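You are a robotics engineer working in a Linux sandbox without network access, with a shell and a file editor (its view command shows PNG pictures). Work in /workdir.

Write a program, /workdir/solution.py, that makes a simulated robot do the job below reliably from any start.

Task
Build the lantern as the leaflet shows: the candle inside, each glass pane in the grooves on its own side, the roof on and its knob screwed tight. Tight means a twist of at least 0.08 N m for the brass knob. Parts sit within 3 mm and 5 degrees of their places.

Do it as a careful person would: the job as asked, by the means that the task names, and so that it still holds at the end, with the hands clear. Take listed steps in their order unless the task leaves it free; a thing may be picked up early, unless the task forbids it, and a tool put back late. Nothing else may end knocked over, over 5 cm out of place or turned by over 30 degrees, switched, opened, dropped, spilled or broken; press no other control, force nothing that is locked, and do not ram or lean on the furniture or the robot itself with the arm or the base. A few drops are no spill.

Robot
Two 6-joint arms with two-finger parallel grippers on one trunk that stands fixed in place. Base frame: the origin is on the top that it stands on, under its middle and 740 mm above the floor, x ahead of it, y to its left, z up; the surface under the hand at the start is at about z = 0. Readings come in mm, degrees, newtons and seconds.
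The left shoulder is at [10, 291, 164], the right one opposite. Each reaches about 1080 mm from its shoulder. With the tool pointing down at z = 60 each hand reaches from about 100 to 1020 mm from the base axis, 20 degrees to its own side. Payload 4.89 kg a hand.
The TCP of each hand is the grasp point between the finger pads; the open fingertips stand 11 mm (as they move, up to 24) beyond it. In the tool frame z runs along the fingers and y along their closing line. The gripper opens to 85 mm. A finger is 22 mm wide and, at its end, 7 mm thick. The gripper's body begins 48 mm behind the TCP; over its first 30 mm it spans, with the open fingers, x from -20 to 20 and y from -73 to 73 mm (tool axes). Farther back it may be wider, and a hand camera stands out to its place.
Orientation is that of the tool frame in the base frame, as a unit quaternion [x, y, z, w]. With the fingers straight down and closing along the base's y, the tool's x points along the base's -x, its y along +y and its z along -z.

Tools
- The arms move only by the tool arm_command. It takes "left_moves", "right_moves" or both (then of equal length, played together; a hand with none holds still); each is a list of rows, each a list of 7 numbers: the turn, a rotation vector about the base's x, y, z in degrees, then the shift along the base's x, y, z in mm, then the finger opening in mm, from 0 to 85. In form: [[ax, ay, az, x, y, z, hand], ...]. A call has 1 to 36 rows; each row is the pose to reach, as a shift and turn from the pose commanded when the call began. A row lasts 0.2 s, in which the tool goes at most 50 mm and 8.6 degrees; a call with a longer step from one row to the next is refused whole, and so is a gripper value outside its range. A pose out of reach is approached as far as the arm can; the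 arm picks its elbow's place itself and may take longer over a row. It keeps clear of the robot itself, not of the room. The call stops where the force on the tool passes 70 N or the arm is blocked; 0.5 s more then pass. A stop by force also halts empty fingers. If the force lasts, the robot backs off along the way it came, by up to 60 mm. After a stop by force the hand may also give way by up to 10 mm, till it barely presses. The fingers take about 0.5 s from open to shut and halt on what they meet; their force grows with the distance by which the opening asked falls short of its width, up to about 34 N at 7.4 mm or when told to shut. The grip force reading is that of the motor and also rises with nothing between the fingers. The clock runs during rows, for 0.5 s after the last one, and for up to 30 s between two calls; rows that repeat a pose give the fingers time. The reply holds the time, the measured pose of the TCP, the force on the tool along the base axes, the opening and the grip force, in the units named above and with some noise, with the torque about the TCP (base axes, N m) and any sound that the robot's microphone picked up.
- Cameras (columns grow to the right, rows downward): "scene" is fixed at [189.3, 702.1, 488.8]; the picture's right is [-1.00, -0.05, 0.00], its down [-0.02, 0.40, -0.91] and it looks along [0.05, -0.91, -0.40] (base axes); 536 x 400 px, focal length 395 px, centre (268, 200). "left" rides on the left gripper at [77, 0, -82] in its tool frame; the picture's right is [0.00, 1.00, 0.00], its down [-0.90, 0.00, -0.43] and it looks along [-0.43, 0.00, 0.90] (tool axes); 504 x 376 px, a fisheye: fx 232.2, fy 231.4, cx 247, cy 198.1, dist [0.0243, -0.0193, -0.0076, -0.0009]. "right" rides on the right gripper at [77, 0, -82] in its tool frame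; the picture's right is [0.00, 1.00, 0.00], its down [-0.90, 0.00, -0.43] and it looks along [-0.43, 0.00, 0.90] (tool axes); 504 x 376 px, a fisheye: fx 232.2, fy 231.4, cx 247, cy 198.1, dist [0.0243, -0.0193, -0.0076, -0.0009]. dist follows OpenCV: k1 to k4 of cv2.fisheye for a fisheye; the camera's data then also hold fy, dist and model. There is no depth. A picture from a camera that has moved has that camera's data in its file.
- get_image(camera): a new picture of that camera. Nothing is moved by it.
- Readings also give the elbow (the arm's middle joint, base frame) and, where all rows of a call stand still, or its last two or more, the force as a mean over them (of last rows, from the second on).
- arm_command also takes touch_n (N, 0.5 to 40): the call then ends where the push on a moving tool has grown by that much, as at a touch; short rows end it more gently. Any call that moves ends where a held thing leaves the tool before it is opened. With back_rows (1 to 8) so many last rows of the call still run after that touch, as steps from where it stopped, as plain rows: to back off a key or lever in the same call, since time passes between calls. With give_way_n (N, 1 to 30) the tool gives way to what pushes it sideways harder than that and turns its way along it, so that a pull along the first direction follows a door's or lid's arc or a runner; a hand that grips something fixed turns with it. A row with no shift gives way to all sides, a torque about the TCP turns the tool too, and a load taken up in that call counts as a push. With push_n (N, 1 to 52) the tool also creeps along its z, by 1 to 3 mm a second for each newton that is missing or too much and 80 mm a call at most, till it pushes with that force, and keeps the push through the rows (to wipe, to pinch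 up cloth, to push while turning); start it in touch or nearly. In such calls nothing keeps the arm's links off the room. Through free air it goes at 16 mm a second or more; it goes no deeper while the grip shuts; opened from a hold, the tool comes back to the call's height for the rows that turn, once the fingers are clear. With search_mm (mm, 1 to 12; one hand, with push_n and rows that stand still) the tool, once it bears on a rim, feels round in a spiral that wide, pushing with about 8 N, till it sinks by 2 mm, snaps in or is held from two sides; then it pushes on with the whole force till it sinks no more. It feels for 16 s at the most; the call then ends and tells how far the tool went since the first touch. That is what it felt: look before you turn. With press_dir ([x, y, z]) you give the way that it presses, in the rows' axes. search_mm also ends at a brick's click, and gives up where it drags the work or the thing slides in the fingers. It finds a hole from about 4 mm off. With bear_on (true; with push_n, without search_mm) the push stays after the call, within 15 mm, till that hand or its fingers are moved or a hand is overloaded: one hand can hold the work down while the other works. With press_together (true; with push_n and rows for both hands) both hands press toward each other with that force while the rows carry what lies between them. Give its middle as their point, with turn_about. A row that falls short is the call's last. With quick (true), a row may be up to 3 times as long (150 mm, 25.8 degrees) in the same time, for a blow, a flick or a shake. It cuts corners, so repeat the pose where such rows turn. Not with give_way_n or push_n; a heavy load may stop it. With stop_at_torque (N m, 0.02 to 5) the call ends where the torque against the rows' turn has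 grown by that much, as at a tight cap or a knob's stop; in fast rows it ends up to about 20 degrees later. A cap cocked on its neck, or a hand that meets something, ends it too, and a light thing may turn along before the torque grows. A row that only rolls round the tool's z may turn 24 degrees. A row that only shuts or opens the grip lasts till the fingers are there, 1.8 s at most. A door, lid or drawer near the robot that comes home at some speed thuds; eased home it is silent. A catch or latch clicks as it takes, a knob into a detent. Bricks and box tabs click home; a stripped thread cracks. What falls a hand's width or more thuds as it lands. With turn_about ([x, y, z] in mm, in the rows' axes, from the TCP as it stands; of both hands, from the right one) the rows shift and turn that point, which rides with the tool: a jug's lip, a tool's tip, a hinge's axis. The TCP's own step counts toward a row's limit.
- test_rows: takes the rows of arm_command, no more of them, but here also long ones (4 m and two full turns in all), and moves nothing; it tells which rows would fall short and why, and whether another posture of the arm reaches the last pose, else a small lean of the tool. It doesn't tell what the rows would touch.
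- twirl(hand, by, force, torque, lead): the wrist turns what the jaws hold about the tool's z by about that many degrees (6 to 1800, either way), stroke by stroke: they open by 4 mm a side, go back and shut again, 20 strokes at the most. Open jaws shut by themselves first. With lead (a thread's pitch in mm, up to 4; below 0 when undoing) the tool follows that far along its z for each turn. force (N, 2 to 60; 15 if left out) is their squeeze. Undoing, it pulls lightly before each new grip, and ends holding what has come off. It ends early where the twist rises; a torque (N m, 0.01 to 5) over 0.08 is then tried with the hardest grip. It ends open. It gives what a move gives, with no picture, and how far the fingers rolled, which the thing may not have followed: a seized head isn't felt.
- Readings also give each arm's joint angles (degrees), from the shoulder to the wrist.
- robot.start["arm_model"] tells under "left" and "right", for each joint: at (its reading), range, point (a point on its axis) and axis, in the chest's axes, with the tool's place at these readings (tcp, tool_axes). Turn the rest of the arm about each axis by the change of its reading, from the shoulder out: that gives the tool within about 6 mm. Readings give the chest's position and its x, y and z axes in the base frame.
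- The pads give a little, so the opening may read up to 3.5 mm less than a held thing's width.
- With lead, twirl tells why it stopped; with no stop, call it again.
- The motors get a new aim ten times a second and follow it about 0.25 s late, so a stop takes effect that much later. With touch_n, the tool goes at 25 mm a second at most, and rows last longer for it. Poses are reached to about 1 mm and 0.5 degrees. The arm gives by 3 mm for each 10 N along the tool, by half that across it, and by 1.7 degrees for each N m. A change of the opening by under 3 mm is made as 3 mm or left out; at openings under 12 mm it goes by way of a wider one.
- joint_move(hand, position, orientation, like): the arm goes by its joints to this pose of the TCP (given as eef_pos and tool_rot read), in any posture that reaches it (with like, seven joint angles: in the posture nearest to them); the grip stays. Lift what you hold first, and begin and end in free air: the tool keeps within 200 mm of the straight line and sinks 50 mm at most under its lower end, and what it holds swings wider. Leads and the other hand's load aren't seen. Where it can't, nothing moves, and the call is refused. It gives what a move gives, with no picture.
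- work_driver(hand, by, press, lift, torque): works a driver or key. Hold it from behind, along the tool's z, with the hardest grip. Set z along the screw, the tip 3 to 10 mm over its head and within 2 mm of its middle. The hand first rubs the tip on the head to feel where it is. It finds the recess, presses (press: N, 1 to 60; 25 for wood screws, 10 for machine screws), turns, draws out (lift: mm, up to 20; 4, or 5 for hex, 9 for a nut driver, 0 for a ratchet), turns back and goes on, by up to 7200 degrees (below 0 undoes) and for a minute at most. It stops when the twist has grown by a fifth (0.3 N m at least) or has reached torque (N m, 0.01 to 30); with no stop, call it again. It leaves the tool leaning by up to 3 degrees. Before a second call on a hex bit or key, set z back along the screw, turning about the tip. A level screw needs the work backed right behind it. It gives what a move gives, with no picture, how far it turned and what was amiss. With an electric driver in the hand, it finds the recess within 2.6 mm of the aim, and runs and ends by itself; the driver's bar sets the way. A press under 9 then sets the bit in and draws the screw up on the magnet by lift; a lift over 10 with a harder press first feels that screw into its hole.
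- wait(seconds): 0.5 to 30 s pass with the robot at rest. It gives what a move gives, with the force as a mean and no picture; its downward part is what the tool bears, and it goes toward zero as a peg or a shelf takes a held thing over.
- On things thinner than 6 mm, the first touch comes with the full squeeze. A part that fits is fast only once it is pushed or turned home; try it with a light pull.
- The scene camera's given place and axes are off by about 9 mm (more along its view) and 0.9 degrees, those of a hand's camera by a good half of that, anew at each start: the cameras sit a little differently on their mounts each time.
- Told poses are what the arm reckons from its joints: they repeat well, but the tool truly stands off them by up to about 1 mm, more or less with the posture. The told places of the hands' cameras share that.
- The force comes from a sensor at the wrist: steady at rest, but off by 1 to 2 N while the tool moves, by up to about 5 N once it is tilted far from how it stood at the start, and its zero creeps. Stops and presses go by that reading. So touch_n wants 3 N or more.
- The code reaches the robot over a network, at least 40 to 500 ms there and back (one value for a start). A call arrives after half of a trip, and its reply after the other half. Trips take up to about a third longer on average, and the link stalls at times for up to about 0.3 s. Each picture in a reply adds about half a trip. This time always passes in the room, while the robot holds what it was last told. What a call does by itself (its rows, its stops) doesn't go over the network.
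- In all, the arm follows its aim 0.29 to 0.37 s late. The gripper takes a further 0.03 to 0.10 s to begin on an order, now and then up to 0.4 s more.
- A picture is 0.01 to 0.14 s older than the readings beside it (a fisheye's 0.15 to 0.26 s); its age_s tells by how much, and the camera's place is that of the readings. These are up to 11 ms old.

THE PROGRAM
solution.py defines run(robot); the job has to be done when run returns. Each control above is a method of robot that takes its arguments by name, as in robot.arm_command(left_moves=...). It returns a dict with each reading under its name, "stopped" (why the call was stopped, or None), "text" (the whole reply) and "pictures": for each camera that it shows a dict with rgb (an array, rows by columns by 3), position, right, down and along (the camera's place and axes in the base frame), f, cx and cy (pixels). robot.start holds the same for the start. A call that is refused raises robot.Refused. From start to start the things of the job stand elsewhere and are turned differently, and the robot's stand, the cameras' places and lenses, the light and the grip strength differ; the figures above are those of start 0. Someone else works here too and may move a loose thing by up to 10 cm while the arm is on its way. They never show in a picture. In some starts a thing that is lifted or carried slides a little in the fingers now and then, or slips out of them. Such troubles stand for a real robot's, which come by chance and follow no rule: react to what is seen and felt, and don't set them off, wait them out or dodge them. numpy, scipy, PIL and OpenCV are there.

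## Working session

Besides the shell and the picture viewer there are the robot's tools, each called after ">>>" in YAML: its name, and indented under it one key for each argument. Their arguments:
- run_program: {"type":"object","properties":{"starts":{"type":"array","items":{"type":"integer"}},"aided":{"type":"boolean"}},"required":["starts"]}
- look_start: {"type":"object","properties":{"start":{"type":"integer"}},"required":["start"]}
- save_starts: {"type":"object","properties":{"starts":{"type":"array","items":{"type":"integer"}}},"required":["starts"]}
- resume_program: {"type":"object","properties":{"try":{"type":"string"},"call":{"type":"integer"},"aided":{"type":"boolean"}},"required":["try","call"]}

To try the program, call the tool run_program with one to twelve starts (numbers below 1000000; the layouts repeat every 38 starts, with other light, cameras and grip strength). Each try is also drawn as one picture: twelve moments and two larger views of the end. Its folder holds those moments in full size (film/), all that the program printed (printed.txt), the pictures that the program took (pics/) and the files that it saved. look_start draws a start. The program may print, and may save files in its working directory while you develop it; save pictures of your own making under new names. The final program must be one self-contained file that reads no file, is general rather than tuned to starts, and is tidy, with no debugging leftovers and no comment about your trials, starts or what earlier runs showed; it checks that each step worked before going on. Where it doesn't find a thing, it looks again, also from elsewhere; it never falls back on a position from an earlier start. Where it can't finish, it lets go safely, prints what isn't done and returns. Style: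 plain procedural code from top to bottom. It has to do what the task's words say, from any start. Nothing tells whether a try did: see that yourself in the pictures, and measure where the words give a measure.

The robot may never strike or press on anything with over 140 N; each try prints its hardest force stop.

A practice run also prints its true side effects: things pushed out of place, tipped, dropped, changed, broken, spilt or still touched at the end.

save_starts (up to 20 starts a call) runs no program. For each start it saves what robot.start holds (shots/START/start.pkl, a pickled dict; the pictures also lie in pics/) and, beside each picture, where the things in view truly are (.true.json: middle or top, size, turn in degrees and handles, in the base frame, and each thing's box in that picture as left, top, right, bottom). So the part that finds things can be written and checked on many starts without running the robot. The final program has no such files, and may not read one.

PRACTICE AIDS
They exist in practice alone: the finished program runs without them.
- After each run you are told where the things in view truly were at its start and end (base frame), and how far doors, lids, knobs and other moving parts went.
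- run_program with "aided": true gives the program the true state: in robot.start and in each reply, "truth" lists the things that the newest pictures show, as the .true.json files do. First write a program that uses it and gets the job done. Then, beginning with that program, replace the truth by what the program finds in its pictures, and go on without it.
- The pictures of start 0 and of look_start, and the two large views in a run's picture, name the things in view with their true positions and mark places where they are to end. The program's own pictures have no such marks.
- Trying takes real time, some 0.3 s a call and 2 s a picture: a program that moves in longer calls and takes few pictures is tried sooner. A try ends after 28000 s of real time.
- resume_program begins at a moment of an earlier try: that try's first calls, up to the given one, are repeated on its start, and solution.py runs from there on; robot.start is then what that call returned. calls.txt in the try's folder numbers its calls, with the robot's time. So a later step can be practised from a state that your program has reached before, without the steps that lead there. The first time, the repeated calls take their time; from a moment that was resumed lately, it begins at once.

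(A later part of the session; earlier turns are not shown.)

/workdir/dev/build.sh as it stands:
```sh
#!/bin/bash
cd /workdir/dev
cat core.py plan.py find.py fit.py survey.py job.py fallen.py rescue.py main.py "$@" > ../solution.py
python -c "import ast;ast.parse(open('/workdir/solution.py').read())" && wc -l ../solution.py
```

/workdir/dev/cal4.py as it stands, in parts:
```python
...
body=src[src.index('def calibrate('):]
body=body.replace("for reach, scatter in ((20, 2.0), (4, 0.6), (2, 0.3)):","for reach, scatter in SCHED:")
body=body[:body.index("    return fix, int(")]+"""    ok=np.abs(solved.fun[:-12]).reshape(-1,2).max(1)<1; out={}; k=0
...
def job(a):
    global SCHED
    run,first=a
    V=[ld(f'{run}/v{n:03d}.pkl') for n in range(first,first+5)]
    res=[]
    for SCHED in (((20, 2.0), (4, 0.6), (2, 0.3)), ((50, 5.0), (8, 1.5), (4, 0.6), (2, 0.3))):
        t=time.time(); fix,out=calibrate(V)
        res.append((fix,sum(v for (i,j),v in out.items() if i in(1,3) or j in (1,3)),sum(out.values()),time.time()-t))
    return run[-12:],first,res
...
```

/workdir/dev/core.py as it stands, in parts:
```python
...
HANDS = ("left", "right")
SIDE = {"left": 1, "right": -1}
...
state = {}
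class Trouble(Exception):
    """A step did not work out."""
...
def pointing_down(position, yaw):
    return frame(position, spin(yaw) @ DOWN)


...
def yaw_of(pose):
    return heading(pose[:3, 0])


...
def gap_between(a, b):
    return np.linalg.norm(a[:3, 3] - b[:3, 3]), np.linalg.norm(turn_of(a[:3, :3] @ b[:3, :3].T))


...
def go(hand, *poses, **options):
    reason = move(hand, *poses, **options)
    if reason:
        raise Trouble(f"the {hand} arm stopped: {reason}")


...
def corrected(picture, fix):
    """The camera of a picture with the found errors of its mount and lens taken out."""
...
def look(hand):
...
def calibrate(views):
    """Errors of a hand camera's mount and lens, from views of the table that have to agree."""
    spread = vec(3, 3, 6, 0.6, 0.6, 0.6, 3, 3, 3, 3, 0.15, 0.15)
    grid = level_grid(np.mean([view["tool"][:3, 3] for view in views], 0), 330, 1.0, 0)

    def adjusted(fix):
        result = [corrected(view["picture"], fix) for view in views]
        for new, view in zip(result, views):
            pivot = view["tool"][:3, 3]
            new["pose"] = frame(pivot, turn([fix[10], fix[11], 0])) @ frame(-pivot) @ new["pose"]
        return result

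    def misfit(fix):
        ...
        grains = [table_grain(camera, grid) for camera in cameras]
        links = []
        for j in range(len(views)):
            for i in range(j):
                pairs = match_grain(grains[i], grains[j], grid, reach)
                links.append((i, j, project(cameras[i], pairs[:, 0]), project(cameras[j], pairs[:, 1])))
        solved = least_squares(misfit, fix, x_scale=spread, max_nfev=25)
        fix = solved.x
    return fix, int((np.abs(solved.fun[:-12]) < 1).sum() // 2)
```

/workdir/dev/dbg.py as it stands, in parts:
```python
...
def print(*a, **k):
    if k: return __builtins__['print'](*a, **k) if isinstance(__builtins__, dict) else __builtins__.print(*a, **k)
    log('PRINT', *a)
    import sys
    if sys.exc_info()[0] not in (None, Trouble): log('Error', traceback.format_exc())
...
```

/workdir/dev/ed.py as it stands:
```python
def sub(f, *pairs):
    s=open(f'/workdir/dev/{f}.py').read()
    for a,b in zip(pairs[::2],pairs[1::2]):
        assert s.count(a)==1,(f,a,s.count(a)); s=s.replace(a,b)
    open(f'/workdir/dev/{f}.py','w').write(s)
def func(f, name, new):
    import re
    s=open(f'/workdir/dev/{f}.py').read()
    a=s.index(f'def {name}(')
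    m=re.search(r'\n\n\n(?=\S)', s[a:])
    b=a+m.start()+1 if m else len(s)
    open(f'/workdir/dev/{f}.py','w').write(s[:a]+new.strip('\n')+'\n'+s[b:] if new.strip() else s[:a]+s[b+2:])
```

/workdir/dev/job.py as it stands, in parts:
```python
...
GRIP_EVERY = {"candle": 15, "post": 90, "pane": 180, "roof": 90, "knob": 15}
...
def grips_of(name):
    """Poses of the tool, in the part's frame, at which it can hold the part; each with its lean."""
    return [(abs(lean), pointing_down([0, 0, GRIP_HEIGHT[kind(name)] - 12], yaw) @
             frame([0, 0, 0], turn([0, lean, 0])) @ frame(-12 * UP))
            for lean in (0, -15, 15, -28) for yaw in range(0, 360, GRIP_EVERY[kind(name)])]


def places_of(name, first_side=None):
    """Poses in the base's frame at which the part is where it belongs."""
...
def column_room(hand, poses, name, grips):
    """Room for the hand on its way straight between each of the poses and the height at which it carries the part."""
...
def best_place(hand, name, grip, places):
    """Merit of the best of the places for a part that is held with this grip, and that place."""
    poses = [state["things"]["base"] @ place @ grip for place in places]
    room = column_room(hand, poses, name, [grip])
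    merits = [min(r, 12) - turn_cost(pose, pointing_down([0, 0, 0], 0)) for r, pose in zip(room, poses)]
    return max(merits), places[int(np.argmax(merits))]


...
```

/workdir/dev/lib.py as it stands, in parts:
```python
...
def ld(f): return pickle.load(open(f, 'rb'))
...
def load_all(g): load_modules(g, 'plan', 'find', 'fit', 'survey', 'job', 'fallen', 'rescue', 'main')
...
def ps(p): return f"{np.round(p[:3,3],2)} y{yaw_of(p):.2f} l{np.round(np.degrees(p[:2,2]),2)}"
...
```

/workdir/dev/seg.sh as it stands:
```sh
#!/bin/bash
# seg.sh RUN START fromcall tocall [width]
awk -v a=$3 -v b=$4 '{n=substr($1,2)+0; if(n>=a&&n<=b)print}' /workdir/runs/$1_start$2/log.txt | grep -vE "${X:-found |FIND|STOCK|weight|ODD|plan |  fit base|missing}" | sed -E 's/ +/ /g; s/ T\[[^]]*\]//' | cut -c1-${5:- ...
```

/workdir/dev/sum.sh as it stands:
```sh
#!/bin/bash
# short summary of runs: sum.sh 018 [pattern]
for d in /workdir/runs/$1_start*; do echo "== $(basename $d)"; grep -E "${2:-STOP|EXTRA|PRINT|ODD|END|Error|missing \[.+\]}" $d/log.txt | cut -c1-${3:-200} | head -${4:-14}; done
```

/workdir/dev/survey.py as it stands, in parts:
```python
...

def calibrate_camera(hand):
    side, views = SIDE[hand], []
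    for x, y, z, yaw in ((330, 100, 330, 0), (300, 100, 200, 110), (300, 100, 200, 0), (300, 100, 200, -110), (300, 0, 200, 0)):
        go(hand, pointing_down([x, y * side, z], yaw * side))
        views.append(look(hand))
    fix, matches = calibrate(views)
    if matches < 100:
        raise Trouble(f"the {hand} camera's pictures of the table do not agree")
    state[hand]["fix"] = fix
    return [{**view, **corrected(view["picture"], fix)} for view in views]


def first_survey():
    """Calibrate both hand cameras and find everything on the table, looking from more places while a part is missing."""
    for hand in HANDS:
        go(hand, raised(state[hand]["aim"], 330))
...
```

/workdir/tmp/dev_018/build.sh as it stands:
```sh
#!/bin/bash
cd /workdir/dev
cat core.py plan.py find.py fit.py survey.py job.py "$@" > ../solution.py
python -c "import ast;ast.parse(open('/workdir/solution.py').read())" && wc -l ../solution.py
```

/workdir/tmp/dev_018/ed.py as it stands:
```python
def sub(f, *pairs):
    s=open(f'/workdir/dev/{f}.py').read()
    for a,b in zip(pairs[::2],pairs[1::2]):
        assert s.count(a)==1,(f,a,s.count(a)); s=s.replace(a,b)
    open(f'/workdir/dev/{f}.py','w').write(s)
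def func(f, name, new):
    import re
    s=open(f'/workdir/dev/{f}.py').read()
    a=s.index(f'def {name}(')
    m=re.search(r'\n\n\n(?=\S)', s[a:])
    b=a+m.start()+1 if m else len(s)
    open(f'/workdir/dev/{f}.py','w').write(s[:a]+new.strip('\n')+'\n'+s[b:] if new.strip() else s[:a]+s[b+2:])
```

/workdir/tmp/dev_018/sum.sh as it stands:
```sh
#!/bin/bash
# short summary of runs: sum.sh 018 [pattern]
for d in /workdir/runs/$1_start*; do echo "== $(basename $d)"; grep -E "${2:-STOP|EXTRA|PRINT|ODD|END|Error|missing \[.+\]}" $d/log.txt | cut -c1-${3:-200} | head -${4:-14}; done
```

```bash
cd /workdir/dev; cat > tmp_edit.py <<'EOF'
from ed import *
sub('core', '((20, 2.0), (4, 0.6), (2, 0.3))', '((50, 5.0), (8, 1.5), (4, 0.6), (2, 0.3))',
 '''    """Errors of a hand camera's mount and lens, from views of the table that have to agree."""''',
 '''    """Errors of a hand camera's mount and lens, from views of the table that have to agree.

    Also returns at how many points the views agree that were taken with the hand turned differently.
    """''',
 '''    return fix, int((np.abs(solved.fun[:-12]) < 1).sum() // 2)''',
 '''    turned = np.concatenate([np.full(len(a), gap_between(views[i]["tool"], views[j]["tool"])[1] > 45) for i, j, a, _ in links])
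    return fix, int((turned & (np.abs(solved.fun[:-12]).reshape(-1, 2) < 1).all(1)).sum())''')
func('survey','calibrate_camera','''
def calibrate_camera(hand):
    """Find the errors of the hand's camera; returns the pictures that were taken for that."""
    side = SIDE[hand]
    for aside in (0, -70, 50):
        views = []
        for x, y, z, yaw in ((330, 100, 330, 0), (300, 100, 200, 110), (300, 100, 200, 0), (300, 100, 200, -110), (300, 0, 200, 0)):
            go(hand, pointing_down([x, (y + aside) * side, z], yaw * side))
            views.append(look(hand))
        fix, matches = calibrate(views)
        if matches >= 70:
            state[hand]["fix"] = fix
            return [{**view, **corrected(view["picture"], fix)} for view in views]
    raise Trouble(f"the {hand} camera's pictures of the table do not agree")
''')
EOF
python tmp_edit.py; ./build.sh dbg.py
```

```text
1925 ../solution.py
```

>>> run_program:
  starts: [139,144,145,146,148,149,150,152,153,154,155,156]
  aided: true

```text
start 139: the program ran to its end; ended at 1573 s after 906 calls; force stops 0; side effects: none; picture: runs/051_start139/film.png
truly, at the start (base frame, mm): lantern base middle [140.0, 59.0, 15.0], turned 92.0 degrees; grooved post middle [390.0, -136.0, 71.0], turned 89.0 degrees; grooved post middle [389.0, -184.0, 71.0], turned 179.0 degrees; grooved post middle [389.0, -232.0, 71.0], turned 89.0 degrees; grooved post middle [388.0, -280.0, 71.0], turned 179.0 degrees; battery candle middle [181.0, -78.0, 17.0], turned -46.0 degrees; glass pane middle [165.0, 225.0, 60.0], turned -129.0 degrees; glass pane middle [367.0, 332.0, 60.0], turned -60.0 degrees; glass pane middle [236.0, 314.0, 60.0], turned -129.0 degrees; glass pane middle [427.0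, 235.0, 60.0], turned -60.0 degrees; copper roof middle [66.0, -204.0, 32.0], turned -86.0 degrees; brass knob middle [389.0, 1.0, 13.0], turned 72.0 degrees; lantern leaflet middle [631.0, 76.0, 133.0], turned -88.0 degrees; post holder middle [389.0, -208.0, 11.0], turned -91.0 degrees; pane holder middle [397.0, 284.0, 10.0], turned -60.0 degrees
truly, at the end (base frame, mm): lantern base middle [140.0, 58.0, 15.0], turned 92.0 degrees; grooved post middle [183.0, 105.0, 69.0], turned -178.0 degrees; grooved post middle [187.0, 15.0, 69.0], turned 92.0 degrees; grooved post middle [94.0, 101.0, 69.0], turned -87.0 degrees; grooved post middle [97.0, 12.0, 69.0], turned 2.0 degrees; battery candle middle [140.0, 58.0, 39.0], turned -44.0 degrees; glass pane middle [142.0, 13.0, 76.0], turned 2.0 degrees; glass pane middle [186.0, 60.0, 76.0], turned -88.0 degrees; glass pane middle [139.0, 104.0, 76.0], turned 2.0 degrees; glass pane middle [95.0, 57.0, 76.0], turned -88.0 degrees; copper roof middle [114.0, -261.0, 32.0], turned -86.0 degrees; brass knob middle [389.0, 1.0, 13.0], turned 72.0 degrees; lantern leaflet middle [631.0, 76.0, 133.0], turned -88.0 degrees; pane holder middle [395.0, 283.0, 10.0], turned -60.0 degrees; post holder middle [389.0, -208.0, 11.0], turned -91.0 degrees

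start 144: the program ran to its end; ended at 1113 s after 537 calls; force stops 0; side effects: none; picture: runs/051_start144/film.png
truly, at the start (base frame, mm): lantern base middle [259.0, 38.0, 15.0], turned -73.0 degrees; grooved post middle [414.0, -120.0, 71.0], turned 70.0 degrees; grooved post middle [398.0, -165.0, 71.0], turned 160.0 degrees; grooved post middle [381.0, -210.0, 71.0], turned 70.0 degrees; grooved post middle [365.0, -255.0, 71.0], turned 160.0 degrees; battery candle middle [143.0, -142.0, 17.0], turned -24.0 degrees; glass pane middle [219.0, 213.0, 60.0], turned -89.0 degrees; glass pane middle [395.0, 139.0, 60.0], turned -83.0 degrees; glass pane middle [216.0, 327.0, 60.0], turned -89.0 degrees; glass pane middle [412.0, 26.0, 60.0], turned -83.0 degrees; copper roof middle [202.0, -296.0, 32.0], turned -56.0 degrees; brass knob middle [247.0, -86.0, 13.0], turned -53.0 degrees; lantern leaflet middle [595.0, -42.0, 133.0], turned -87.0 degrees; post holder middle [389.0, -188.0, 11.0], turned -110.0 degrees; pane holder middle [404.0, 83.0, 10.0], turned -83.0 degrees; pane holder middle [216.0, 270.0, 10.0], turned -89.0 degrees
truly, at the end (base frame, mm): lantern base middle [259.0, 38.0, 15.0], turned -73.0 degrees; grooved post middle [315.0, 8.0, 69.0], turned 106.0 degrees; grooved post middle [229.0, -18.0, 69.0], turned 17.0 degrees; grooved post middle [203.0, 68.0, 69.0], turned -73.0 degrees; glass pane middle [272.0, -5.0, 76.0], turned 17.0 degrees; glass pane middle [216.0, 25.0, 76.0], turned 107.0 degrees; copper roof middle [259.0, 38.0, 157.0], turned 17.0 degrees; brass knob middle [259.0, 38.0, 191.0], turned 149.0 degrees

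start 145: the program ran to its end; ended at 1104 s after 497 calls; force stops 0; side effects: none; picture: runs/051_start145/film.png
truly, at the start (base frame, mm): lantern base middle [180.0, 137.0, 15.0], turned 170.0 degrees; grooved post middle [370.0, -81.0, 71.0], turned 106.0 degrees; grooved post middle [382.0, -127.0, 71.0], turned -164.0 degrees; grooved post middle [395.0, -173.0, 71.0], turned 106.0 degrees; grooved post middle [408.0, -220.0, 71.0], turned -164.0 degrees; battery candle middle [251.0, -18.0, 17.0], turned -118.0 degrees; glass pane middle [248.0, 314.0, 60.0], turned -89.0 degrees; glass pane middle [382.0, 392.0, 60.0], turned -112.0 degrees; glass pane middle [246.0, 428.0, 60.0], turned -89.0 degrees; glass pane middle [341.0, 285.0, 60.0], turned -112.0 degrees; copper roof middle [169.0, -218.0, 32.0], turned 24.0 degrees; brass knob middle [370.0, 193.0, 13.0], turned -44.0 degrees; lantern leaflet middle [626.0, 25.0, 133.0], turned -102.0 degrees; post holder middle [389.0, -150.0, 11.0], turned -74.0 degrees; pane holder middle [362.0, 338.0, 10.0], turned -112.0 degrees; pane holder middle [246.0, 371.0, 10.0], turned -89.0 degrees
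truly, at the end (base frame, mm): lantern base middle [181.0, 136.0, 15.0], turned 164.0 degrees; grooved post middle [125.0, 105.0, 69.0], turned -15.0 degrees; grooved post middle [212.0, 81.0, 69.0], turned 74.0 degrees; glass pane middle [169.0, 93.0, 76.0], turned 165.0 degrees; copper roof middle [181.0, 136.0, 157.0], turned -15.0 degrees; brass knob middle [181.0, 136.0, 191.0], turned -28.0 degrees

start 146: the program ran to its end; ended at 1018 s after 534 calls; force stops 0; side effects: none; picture: runs/051_start146/film.png
truly, at the start (base frame, mm): lantern base middle [169.0, 48.0, 15.0], turned -131.0 degrees; grooved post middle [384.0, -113.0, 71.0], turned 90.0 degrees; grooved post middle [384.0, -161.0, 71.0], turned -180.0 degrees; grooved post middle [384.0, -209.0, 71.0], turned 90.0 degrees; grooved post middle [385.0, -257.0, 71.0], turned -180.0 degrees; battery candle middle [399.0, 60.0, 17.0], turned 86.0 degrees; glass pane middle [209.0, 297.0, 60.0], turned -109.0 degrees; glass pane middle [367.0, 374.0, 60.0], turned -64.0 degrees; glass pane middle [247.0, 405.0, 60.0], turned -109.0 degrees; glass pane middle [420.0, 274.0, 60.0], turned -64.0 degrees; copper roof middle [208.0, -136.0, 32.0], turned -124.0 degrees; brass knob middle [228.0, -262.0, 13.0], turned -51.0 degrees; lantern leaflet middle [620.0, 161.0, 133.0], turned -95.0 degrees; pane holder middle [393.0, 324.0, 10.0], turned -64.0 degrees; post holder middle [384.0, -185.0, 11.0], turned -90.0 degrees; pane holder middle [227.0, 351.0, 10.0], turned -109.0 degrees
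truly, at the end (base frame, mm): lantern base middle [169.0, 48.0, 15.0], turned -143.0 degrees; grooved post middle [160.0, -15.0, 69.0], turned 37.0 degrees; grooved post middle [106.0, 57.0, 69.0], turned -52.0 degrees; glass pane middle [133.0, 21.0, 76.0], turned 127.0 degrees; copper roof middle [169.0, 48.0, 157.0], turned -142.0 degrees; brass knob middle [169.0, 48.0, 191.0], turned -6.0 degrees

start 148: the program ran to its end; ended at 899 s after 489 calls; force stops 0; side effects: none; picture: runs/051_start148/film.png
truly, at the start (base frame, mm): lantern base middle [419.0, -158.0, 15.0], turned 179.0 degrees; grooved post middle [363.0, -263.0, 71.0], turned 91.0 degrees; grooved post middle [364.0, -311.0, 71.0], turned -179.0 degrees; grooved post middle [365.0, -359.0, 71.0], turned 91.0 degrees; grooved post middle [366.0, -407.0, 71.0], turned -179.0 degrees; battery candle middle [259.0, -531.0, 17.0], turned -38.0 degrees; glass pane middle [112.0, 19.0, 60.0], turned -98.0 degrees; glass pane middle [238.0, 94.0, 60.0], turned -63.0 degrees; glass pane middle [128.0, 132.0, 60.0], turned -98.0 degrees; glass pane middle [293.0, -6.0, 60.0], turned -63.0 degrees; copper roof middle [244.0, -286.0, 32.0], turned 88.0 degrees; brass knob middle [182.0, -147.0, 13.0], turned -17.0 degrees; pane holder middle [265.0, 44.0, 10.0], turned -63.0 degrees; lantern leaflet middle [632.0, -114.0, 133.0], turned -82.0 degrees; post holder middle [364.0, -335.0, 11.0], turned -89.0 degrees; pane holder middle [119.0, 76.0, 10.0], turned -98.0 degrees
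truly, at the end (base frame, mm): lantern base middle [418.0, -159.0, 15.0], turned 175.0 degrees; grooved post middle [370.0, -200.0, 69.0], turned -5.0 degrees; grooved post middle [378.0, -110.0, 69.0], turned -96.0 degrees; grooved post middle [467.0, -118.0, 69.0], turned 175.0 degrees; glass pane middle [422.0, -114.0, 76.0], turned 175.0 degrees; glass pane middle [373.0, -155.0, 76.0], turned -95.0 degrees; copper roof middle [418.0, -159.0, 157.0], turned 86.0 degrees; brass knob middle [418.0, -159.0, 191.0], turned 9.0 degrees

start 149: the program ran to its end; ended at 990 s after 509 calls; force stops 0; side effects: none; picture: runs/051_start149/film.png
truly, at the start (base frame, mm): lantern base middle [398.0, -132.0, 15.0], turned -163.0 degrees; grooved post middle [446.0, -306.0, 71.0], turned 78.0 degrees; grooved post middle [436.0, -353.0, 71.0], turned 168.0 degrees; grooved post middle [427.0, -400.0, 71.0], turned 78.0 degrees; grooved post middle [417.0, -447.0, 71.0], turned 168.0 degrees; battery candle middle [237.0, -97.0, 17.0], turned 146.0 degrees; glass pane middle [169.0, 36.0, 60.0], turned -73.0 degrees; glass pane middle [348.0, 135.0, 60.0], turned -109.0 degrees; glass pane middle [137.0, 145.0, 60.0], turned -73.0 degrees; glass pane middle [313.0, 27.0, 60.0], turned -109.0 degrees; copper roof middle [259.0, -460.0, 32.0], turned 58.0 degrees; brass knob middle [246.0, -318.0, 13.0], turned 167.0 degrees; lantern leaflet middle [617.0, -56.0, 133.0], turned -90.0 degrees; post holder middle [432.0, -377.0, 11.0], turned -102.0 degrees; pane holder middle [331.0, 81.0, 10.0], turned -109.0 degrees
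truly, at the end (base frame, mm): lantern base middle [397.0, -131.0, 15.0], turned -171.0 degrees; grooved post middle [435.0, -80.0, 69.0], turned -171.0 degrees; grooved post middle [360.0, -183.0, 69.0], turned 9.0 degrees; grooved post middle [346.0, -94.0, 69.0], turned -81.0 degrees; glass pane middle [390.0, -87.0, 76.0], turned 9.0 degrees; glass pane middle [353.0, -139.0, 76.0], turned 100.0 degrees; copper roof middle [397.0, -131.0, 157.0], turned 10.0 degrees; brass knob middle [397.0, -131.0, 191.0], turned -180.0 degrees

start 150: the program ran to its end; ended at 1055 s after 574 calls; force stops 0; side effects: none; picture: runs/051_start150/film.png
truly, at the start (base frame, mm): lantern base middle [348.0, -36.0, 15.0], turned -104.0 degrees; grooved post middle [361.0, -176.0, 71.0], turned 104.0 degrees; grooved post middle [372.0, -222.0, 71.0], turned -166.0 degrees; grooved post middle [384.0, -269.0, 71.0], turned 104.0 degrees; grooved post middle [395.0, -316.0, 71.0], turned -166.0 degrees; battery candle middle [154.0, 12.0, 17.0], turned -99.0 degrees; glass pane middle [256.0, 174.0, 60.0], turned -96.0 degrees; glass pane middle [413.0, 256.0, 60.0], turned -115.0 degrees; glass pane middle [267.0, 287.0, 60.0], turned -96.0 degrees; glass pane middle [366.0, 152.0, 60.0], turned -115.0 degrees; copper roof middle [187.0, -224.0, 32.0], turned 176.0 degrees; brass knob middle [224.0, 43.0, 13.0], turned -108.0 degrees; lantern leaflet middle [622.0, 16.0, 133.0], turned -96.0 degrees; pane holder middle [389.0, 204.0, 10.0], turned -115.0 degrees; post holder middle [378.0, -246.0, 11.0], turned -76.0 degrees; pane holder middle [260.0, 231.0, 10.0], turned -96.0 degrees
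truly, at the end (base frame, mm): lantern base middle [346.0, -36.0, 15.0], turned -111.0 degrees; grooved post middle [404.0, -10.0, 69.0], turned 159.0 degrees; grooved post middle [321.0, 22.0, 69.0], turned -110.0 degrees; grooved post middle [372.0, -94.0, 69.0], turned 70.0 degrees; grooved post middle [288.0, -63.0, 69.0], turned -21.0 degrees; battery candle middle [347.0, -36.0, 39.0], turned -100.0 degrees; glass pane middle [389.0, -52.0, 76.0], turned -110.0 degrees; glass pane middle [362.0, 6.0, 76.0], turned 159.0 degrees; glass pane middle [304.0, -20.0, 76.0], turned 69.0 degrees; glass pane middle [331.0, -79.0, 76.0], turned 160.0 degrees; copper roof middle [346.0, -36.0, 157.0], turned 160.0 degrees; brass knob middle [346.0, -36.0, 191.0], turned -94.0 degrees

start 152: the program ran to its end; ended at 1110 s after 504 calls; force stops 0; side effects: none; picture: runs/051_start152/film.png
truly, at the start (base frame, mm): lantern base middle [328.0, -80.0, 15.0], turned -77.0 degrees; grooved post middle [401.0, -240.0, 71.0], turned 82.0 degrees; grooved post middle [394.0, -288.0, 71.0], turned 172.0 degrees; grooved post middle [387.0, -335.0, 71.0], turned 82.0 degrees; grooved post middle [380.0, -383.0, 71.0], turned 172.0 degrees; battery candle middle [198.0, -81.0, 17.0], turned 165.0 degrees; glass pane middle [130.0, 69.0, 60.0], turned -91.0 degrees; glass pane middle [255.0, 194.0, 60.0], turned -75.0 degrees; glass pane middle [132.0, 183.0, 60.0], turned -91.0 degrees; glass pane middle [287.0, 85.0, 60.0], turned -75.0 degrees; copper roof middle [213.0, -368.0, 32.0], turned -139.0 degrees; brass knob middle [397.0, -447.0, 13.0], turned 119.0 degrees; lantern leaflet middle [601.0, -19.0, 133.0], turned -98.0 degrees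; post holder middle [390.0, -312.0, 11.0], turned -98.0 degrees; pane holder middle [271.0, 139.0, 10.0], turned -75.0 degrees
truly, at the end (base frame, mm): lantern base middle [328.0, -80.0, 15.0], turned -84.0 degrees; grooved post middle [278.0, -40.0, 69.0], turned -84.0 degrees; grooved post middle [368.0, -31.0, 69.0], turned -174.0 degrees; glass pane middle [323.0, -35.0, 76.0], turned 6.0 degrees; glass pane middle [283.0, -85.0, 76.0], turned -84.0 degrees; copper roof middle [328.0, -80.0, 157.0], turned -83.0 degrees; brass knob middle [328.0, -80.0, 191.0], turned 128.0 degrees

start 153: the program ran to its end; ended at 1013 s after 586 calls; force stops 0; side effects: none; picture: runs/051_start153/film.png
truly, at the start (base frame, mm): lantern base middle [231.0, -83.0, 15.0], turned -30.0 degrees; grooved post middle [403.0, -126.0, 71.0], turned 107.0 degrees; grooved post middle [417.0, -172.0, 71.0], turned -163.0 degrees; grooved post middle [432.0, -218.0, 71.0], turned 107.0 degrees; grooved post middle [446.0, -263.0, 71.0], turned -163.0 degrees; battery candle middle [424.0, -51.0, 17.0], turned -78.0 degrees; glass pane middle [301.0, 323.0, 60.0], turned -98.0 degrees; glass pane middle [289.0, 209.0, 60.0], turned -98.0 degrees; copper roof middle [240.0, -268.0, 32.0], turned -124.0 degrees; brass knob middle [327.0, 77.0, 13.0], turned -52.0 degrees; lantern leaflet middle [641.0, -62.0, 133.0], turned -93.0 degrees; post holder middle [424.0, -195.0, 11.0], turned -73.0 degrees; pane holder middle [295.0, 266.0, 10.0], turned -98.0 degrees; pane holder middle [173.0, 129.0, 10.0], turned -84.0 degrees
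truly, at the end (base frame, mm): lantern base middle [230.0, -83.0, 15.0], turned -40.0 degrees; grooved post middle [294.0, -78.0, 69.0], turned 140.0 degrees; grooved post middle [235.0, -146.0, 69.0], turned 50.0 degrees; grooved post middle [167.0, -88.0, 69.0], turned -40.0 degrees; glass pane middle [265.0, -112.0, 76.0], turned 50.0 degrees; glass pane middle [201.0, -117.0, 76.0], turned 140.0 degrees; copper roof middle [230.0, -83.0, 157.0], turned -130.0 degrees; brass knob middle [230.0, -83.0, 191.0], turned -57.0 degrees

start 154: the program ran to its end; ended at 1035 s after 551 calls; force stops 0; side effects: none; picture: runs/051_start154/film.png
truly, at the start (base frame, mm): lantern base middle [368.0, -22.0, 15.0], turned -86.0 degrees; grooved post middle [316.0, -148.0, 71.0], turned 128.0 degrees; grooved post middle [346.0, -185.0, 71.0], turned -142.0 degrees; grooved post middle [375.0, -223.0, 71.0], turned 128.0 degrees; grooved post middle [405.0, -261.0, 71.0], turned -142.0 degrees; battery candle middle [163.0, 48.0, 17.0], turned -11.0 degrees; glass pane middle [164.0, 259.0, 60.0], turned -103.0 degrees; glass pane middle [327.0, 224.0, 60.0], turned -110.0 degrees; glass pane middle [190.0, 370.0, 60.0], turned -103.0 degrees; glass pane middle [292.0, 116.0, 60.0], turned -110.0 degrees; copper roof middle [184.0, -227.0, 32.0], turned 175.0 degrees; brass knob middle [49.0, 115.0, 13.0], turned 80.0 degrees; lantern leaflet middle [596.0, 18.0, 133.0], turned -98.0 degrees; post holder middle [360.0, -204.0, 11.0], turned -52.0 degrees; pane holder middle [309.0, 170.0, 10.0], turned -110.0 degrees
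truly, at the end (base frame, mm): lantern base middle [370.0, -21.0, 15.0], turned -85.0 degrees; grooved post middle [321.0, 20.0, 69.0], turned -85.0 degrees; grooved post middle [329.0, -70.0, 69.0], turned 5.0 degrees; glass pane middle [325.0, -25.0, 76.0], turned 95.0 degrees; copper roof middle [370.0, -21.0, 157.0], turned -85.0 degrees; brass knob middle [370.0, -21.0, 191.0], turned 145.0 degrees

start 155: the program ran to its end; ended at 980 s after 513 calls; force stops 0; side effects: none; picture: runs/051_start155/film.png
truly, at the start (base frame, mm): lantern base middle [216.0, 68.0, 15.0], turned 129.0 degrees; grooved post middle [397.0, -56.0, 71.0], turned 101.0 degrees; grooved post middle [406.0, -103.0, 71.0], turned -169.0 degrees; grooved post middle [415.0, -150.0, 71.0], turned 101.0 degrees; grooved post middle [425.0, -197.0, 71.0], turned -169.0 degrees; battery candle middle [442.0, 117.0, 17.0], turned 39.0 degrees; glass pane middle [277.0, 264.0, 60.0], turned -67.0 degrees; glass pane middle [412.0, 351.0, 60.0], turned -102.0 degrees; glass pane middle [232.0, 369.0, 60.0], turned -67.0 degrees; glass pane middle [390.0, 239.0, 60.0], turned -102.0 degrees; copper roof middle [248.0, -169.0, 32.0], turned -97.0 degrees; brass knob middle [360.0, 114.0, 13.0], turned -32.0 degrees; lantern leaflet middle [634.0, -38.0, 133.0], turned -80.0 degrees; post holder middle [411.0, -126.0, 11.0], turned -79.0 degrees; pane holder middle [401.0, 295.0, 10.0], turned -102.0 degrees; pane holder middle [254.0, 316.0, 10.0], turned -67.0 degrees
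truly, at the end (base frame, mm): lantern base middle [217.0, 69.0, 15.0], turned 128.0 degrees; grooved post middle [280.0, 61.0, 69.0], turned 128.0 degrees; grooved post middle [154.0, 77.0, 69.0], turned -53.0 degrees; grooved post middle [209.0, 6.0, 69.0], turned 39.0 degrees; grooved post middle [225.0, 132.0, 69.0], turned -142.0 degrees; battery candle middle [217.0, 69.0, 39.0], turned 17.0 degrees; glass pane middle [244.0, 33.0, 76.0], turned -143.0 degrees; glass pane middle [253.0, 96.0, 76.0], turned 128.0 degrees; glass pane middle [189.0, 104.0, 76.0], turned 38.0 degrees; glass pane middle [181.0, 41.0, 76.0], turned 128.0 degrees; copper roof middle [217.0, 69.0, 157.0], turned -52.0 degrees; brass knob middle [217.0, 69.0, 191.0], turned -171.0 degrees

start 156: the program ran to its end; ended at 1117 s after 546 calls; force stops 0; side effects: none; picture: runs/051_start156/film.png
truly, at the start (base frame, mm): lantern base middle [184.0, -25.0, 15.0], turned 136.0 degrees; grooved post middle [391.0, -66.0, 71.0], turned 83.0 degrees; grooved post middle [385.0, -114.0, 71.0], turned 173.0 degrees; grooved post middle [379.0, -162.0, 71.0], turned 83.0 degrees; grooved post middle [374.0, -209.0, 71.0], turned 173.0 degrees; battery candle middle [436.0, 36.0, 17.0], turned -73.0 degrees; glass pane middle [195.0, 245.0, 60.0], turned -91.0 degrees; glass pane middle [396.0, 362.0, 60.0], turned -89.0 degrees; glass pane middle [198.0, 359.0, 60.0], turned -91.0 degrees; glass pane middle [401.0, 248.0, 60.0], turned -89.0 degrees; copper roof middle [147.0, -232.0, 32.0], turned -154.0 degrees; brass knob middle [340.0, -294.0, 13.0], turned 127.0 degrees; lantern leaflet middle [641.0, 45.0, 133.0], turned -84.0 degrees; post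 holder middle [382.0, -138.0, 11.0], turned -97.0 degrees; pane holder middle [399.0, 305.0, 10.0], turned -89.0 degrees
truly, at the end (base frame, mm): lantern base middle [183.0, -26.0, 15.0], turned 136.0 degrees; copper roof middle [183.0, -26.0, 157.0], turned -133.0 degrees; brass knob middle [183.0, -26.0, 191.0], turned 115.0 degrees
```

```bash
cd /workdir; cat > dev/s.sh <<'EOF'
#!/bin/bash
/workdir/dev/sum.sh $1 "STOP arm|PRINT |ODD|crash|Error|missing \[.+\]" ${2:-150} ${3:-12} | grep -v "head pan" | sed 's/PRINT The lantern is built and its knob is tight./OK/' | tr '\n' '~' | sed -E 's/~\[([0-9]+)\] OK/ OK@\1/g' | tr '~' '\n'
EOF
chmod +x dev/s.sh; dev/s.sh 051
```

```text
== 051_start139
[236] STOP arm_command stopped in row 15 (left hand): the held thing left the tool; the commanded pose is now the measured one
[236] PRINT At the post 4: the left arm stopped: stopped in row 15 (left hand): the held thing left the tool; the commanded pose is now the measured o
[254]   ODD {'name': 'grooved post', 'centre': [233.0, -193.0, 8.0], 'size': [16.0, 16.0, 130.0], 'yaw': -1.0, 'tilt': 90, 'foot_top_z': [0.0, 16.0]}
[272]   ODD {'name': 'grooved post', 'centre': [233.0, -193.0, 8.0], 'size': [16.0, 16.0, 130.0], 'yaw': -1.0, 'tilt': 90, 'foot_top_z': [0.0, 16.0]}
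[500] PRINT At the roof: the roof is not where it was.
[535] PRINT At the roof: no arm can get at the roof.
[572] PRINT At the roof: no arm can get at the roof.
[609] PRINT At the roof: no arm can get at the roof.
[646] PRINT At the roof: no arm can get at the roof.
[683] PRINT At the roof: no arm can get at the roof.
[720] PRINT At the roof: no arm can get at the roof.
[757] PRINT At the roof: no arm can get at the roof.
== 051_start144 OK@537
== 051_start145 OK@497
== 051_start146 OK@534
== 051_start148 OK@489
== 051_start149 OK@509
== 051_start150
[76] PRINT At the candle: the candle is not where it was. OK@574
== 051_start152 OK@504
== 051_start153 OK@586
== 051_start154
[437] PRINT At the roof: the base is not where it was.
[454] missing ['roof', 'leaflet'] OK@551
== 051_start155 OK@513
== 051_start156 OK@546
```

```bash
cd /workdir/dev; X="found |FIND|weight|ODD|missing|head pan" ./seg.sh 051 154 415 470 200; cat > t.py <<'EOF'
from lib import *
load_all(globals())
import re
run,name='051_start139','roof'
state.update(ld(f'/workdir/runs/{run}/state535.pkl'))
print(run,name,ps(state['things'][name]), len(state['failed grips']))
def table(grips):
    rows=[]
    for hand in HANDS:
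        poses=[state['things'][name]@g for _,g in grips]
        rooms=column_room(hand,poses,name,[g for _,g in grips])
        for (lean,g),p,r in zip(grips,poses,rooms):
            if r>-25: rows.append((round(min(r,12)-0.4*lean+min(0,best_place(hand,name,g,places_of(name))[0]-10),1),hand,lean,round(r,1),round(best_place(hand,name,g,places_of(name))[0],1),round(yaw_of(p))))
    for r in sorted(rows)[::-1][:6]: print('   ',r)
table(grips_of(name))
GRIP_EVERY['roof']=15; table(grips_of(name))
EOF
PYTHONPATH=.:$PYTHONPATH python t.py | sed 's/np.float64//g'
```

```text
[416] shows blue True 0.6257786946288192
[416] TAKE roof cpu 78
[416] plan roof 10.0 right lean 0
[420] fit roof v[73] s2 q[0.91] d[-0. -0. 0.] r[0. 0. 0.] [ 184.33 -226.35 0. ] y85.04 l[0. 0.] | err [ 0.3 0.7 -0. ] yaw 0.0 tilt 0
[424] fit roof v[74] s2 q[0.79] d[-1.17 -0.12 0. ] r[0. 0. 0.15] [ 184.34 -227.53 0. ] y85.19 l[0. 0.] | err [ 0.3 -0.5 0. ] yaw 0.2 tilt 0
[432] fit roof v[75] s1.2 q[0.91] d[-0.13 -0.67 -0.06] r[-0.27 0. -0.09] [ 185.39 -227.52 -0.06] y85.08 l[-0.3 -0.2] | err [ 0.2 -0.6 -0.1] yaw 0.1 tilt 0
[432] fit roof v[75] s1.2 q[0.92] d[-0.23 -0.66 0.03] r[-0.26 0. -0.07] [ 185.38 -227.61 -0.27] y85.10 l[-0.29 -0.21] | err [ 0.2 -0.7 -0.3] yaw 0.1 tilt 0
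[432] fit roof v[75] s1.2 q[0.91] d[-0.19 -0.66 -0.08] r[-0.27 0. -0.09] [ 185.39 -227.5 -0.08] y85.08 l[-0.31 -0.3 ] | err [ 0.2 -0.7 -0.1] yaw 0.1 tilt 0
[432] fit roof v[75] s1.2 q[0.91] d[-0.08 -0.66 -0.05] r[-0.27 0. -0.08] [ 185.39 -227.55 -0.05] y85.09 l[-0.29 -0.11] | err [ 0.2 -0.6 -0.1] yaw 0.1 tilt 0
[432] fit roof v[75] s1.2 q[0.92] d[-0.13 -0.69 -0.07] r[-0.15 0.01 -0.1 ] [ 185.41 -227.52 -0.07] y85.07 l[-0.18 -0.21] | err [ 0.3 -0.6 -0.1] yaw 0.1 tilt 0
[433] PUT right grip [-0.02 0.54 56.47] y0.12 l[-0.15 0.15]
[437] fit roof v[76] s0.4 q[0.9] d[-0.21 0.14 -1. ] r[0.07 0.15 0.07] [513.92 51.54 160.73] y-174.88 l[-0.23 -0.07] | err [ 0.8 0.5 -1.3] yaw 0.1 tilt 0
[437] fit roof v[76] s0.4 q[0.9] d[-0.24 0.12 4.97] r[0.07 0.16 0.07] [513.94 51.54 160.7 ] y-174.88 l[-0.23 -0.07] | err [ 0.8 0.5 -1.3] yaw 0.1 tilt 0
[437] fit roof v[76] s0.4 q[0.9] d[-8.33 0.14 -0.27] r[ 0.06 10.01 0.08] [513.88 51.52 160.72] y-174.88 l[-0.09 -0.05] | err [ 0.8 0.5 -1.3] yaw 0.1 tilt 0
[437] fit roof v[76] s0.4 q[0.91] d[ 7.91 0.13 -0.31] r[ 0.08 -9.69 0.04] [513.96 51.57 160.75] y-174.88 l[-0.38 -0.09] | err [ 0.8 0.5 -1.3] yaw 0.1 tilt 0
[437] fit roof v[76] s0.4 q[0.88] d[ 0.07 0.25 -0.27] r[0.04 0. 0.13] [513.65 51.4 161.46] y-174.81 l[-0.07 -0.08] | err [ 0.6 0.4 -0.5] yaw 0.2 tilt 0
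[437] fit base v[76] s4 q[0.29] d[0.19 0.95 0. ] r[ 0. 0. -0.33] [369.86 -20.56 0. ] y4.53 l[0. 0.] | err [-0.1 1.4 -0. ] yaw -0.5 tilt 0
[437] PRINT At the roof: the base is not where it was.
[437] STOCK r t730.2 p[513.7, 51.0, 218.2] F[-0.4, -0.2, -2.1] gap 27.9 roof
[454] PUT right grip [-0.09 0.33 56.74] y-0.01 l[-0.15 0.11]
[458] fit roof v[81] s0.4 q[0.91] d[-0.32 0.07 -5.01] r[ 0.05 0.32 -4.83] [519.31 -9.19 157.05] y179.76 l[-0.59 0.29] | err [ 1. 1. -2.] yaw -0.2 tilt 1
[458] fit roof v[81] s0.4 q[0.91] d[-0.36 0.1 0.94] r[ 0.05 0.3 -4.84] [519.32 -9.19 157. ] y179.75 l[-0.57 0.29] | err [ 1. 1. -2.] yaw -0.2 tilt 1
[458] fit roof v[81] s0.4 q[0.91] d[-9.15 0.11 -4.19] r[-0.63 10.25 -4.76] [519.29 -9.23 157.04] y179.81 l[-0.51 0.03] | err [ 1. 0.8 -2. ] yaw -0.2 tilt 1
[458] fit roof v[81] s0.4 q[0.92] d[ 8.52 0.03 -4.28] r[ 0.74 -9.61 -4.81] [519.32 -9.15 157.07] y179.72 l[-0.66 0.55] | err [ 1. 1.2 -1.9] yaw -0.3 tilt 1
[458] fit roof v[81] s0.4 q[0.17] d[ 0.29 0.57 -0.16] r[ 0.12 -0.01 -1.67] [518.72 -9.72 161.91] y-177.08 l[-0.27 0.37] | err [0.6 0.5 2.9] yaw 2.9 tilt 1
[458] fit base v[81] s4 q[0.57] d[-0.38 0.64 0. ] r[ 0. 0. -0.14] [369.87 -21.12 0. ] y4.71 l[0. 0.] | err [-0.1 0.9 -0. ] yaw -0.3 tilt 0
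[462] fit roof v[82] s0.4 q[0.86] d[ 0.11 -0.01 0.33] r[ 0.02 -0.26 0.06] [369.38 -21.82 154.29] y-175.12 l[0.04 0.27] | err [ 0.4 0.3 -1.7] yaw -0.1 tilt 0
[462] fit roof v[82] s0.4 q[0.87] d[0.08 0.02 6.32] r[ 0.02 -0.23 0.05] [369.39 -21.82 154.28] y-175.13 l[0.01 0.26] | err [ 0.4 0.3 -1.7] yaw -0.1 tilt 0
[462] fit roof v[82] s0.4 q[0.87] d[-7.76 -0.67 0.99] r[-0.81 9.6 0. ] [369.34 -21.83 154.29] y-175.14 l[0.15 0.29] | err [ 0.4 0.3 -1.7] yaw -0.1 tilt 0
[462] fit roof v[82] s0.4 q[0.87] d[7.98 0.67 1.06] r[ 0.85 -10.11 0.09] [369.4 -21.83 154.31] y-175.13 l[-0.07 0.25] | err [ 0.4 0.3 -1.7] yaw -0.1 tilt 0
[462] fit roof v[82] s0.4 q[0.88] d[-0.06 -0. 0.12] r[-0. -0.01 0.06] [369.55 -21.81 154.09] y-175.12 l[-0.21 0.23] | err [ 0.4 0.3 -1.9] yaw -0.1 tilt 0
051_start139 roof [ 114.82 -262.14    0.  ] y4.17 l[0. 0.] 1
    ((-22.8), 'right', 28, (-11.6), 11.3, 94)
    ((-27.5), 'right', 15, (-21.5), 12.0, 94)
    ((-27.5), 'right', 15, (-21.5), 12.0, -86)
    ((-11.0), 'right', 28, (0.2), 11.7, 139)
    ((-14.0), 'right', 28, (-2.8), 11.7, 124)
    ((-18.0), 'right', 28, (-6.8), 11.4, 109)
    ((-22.7), 'right', 15, (-16.7), 11.7, 139)
    ((-22.7), 'right', 15, (-16.7), 11.7, -41)
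    ((-22.8), 'right', 28, (-11.6), 11.3, 94)
```

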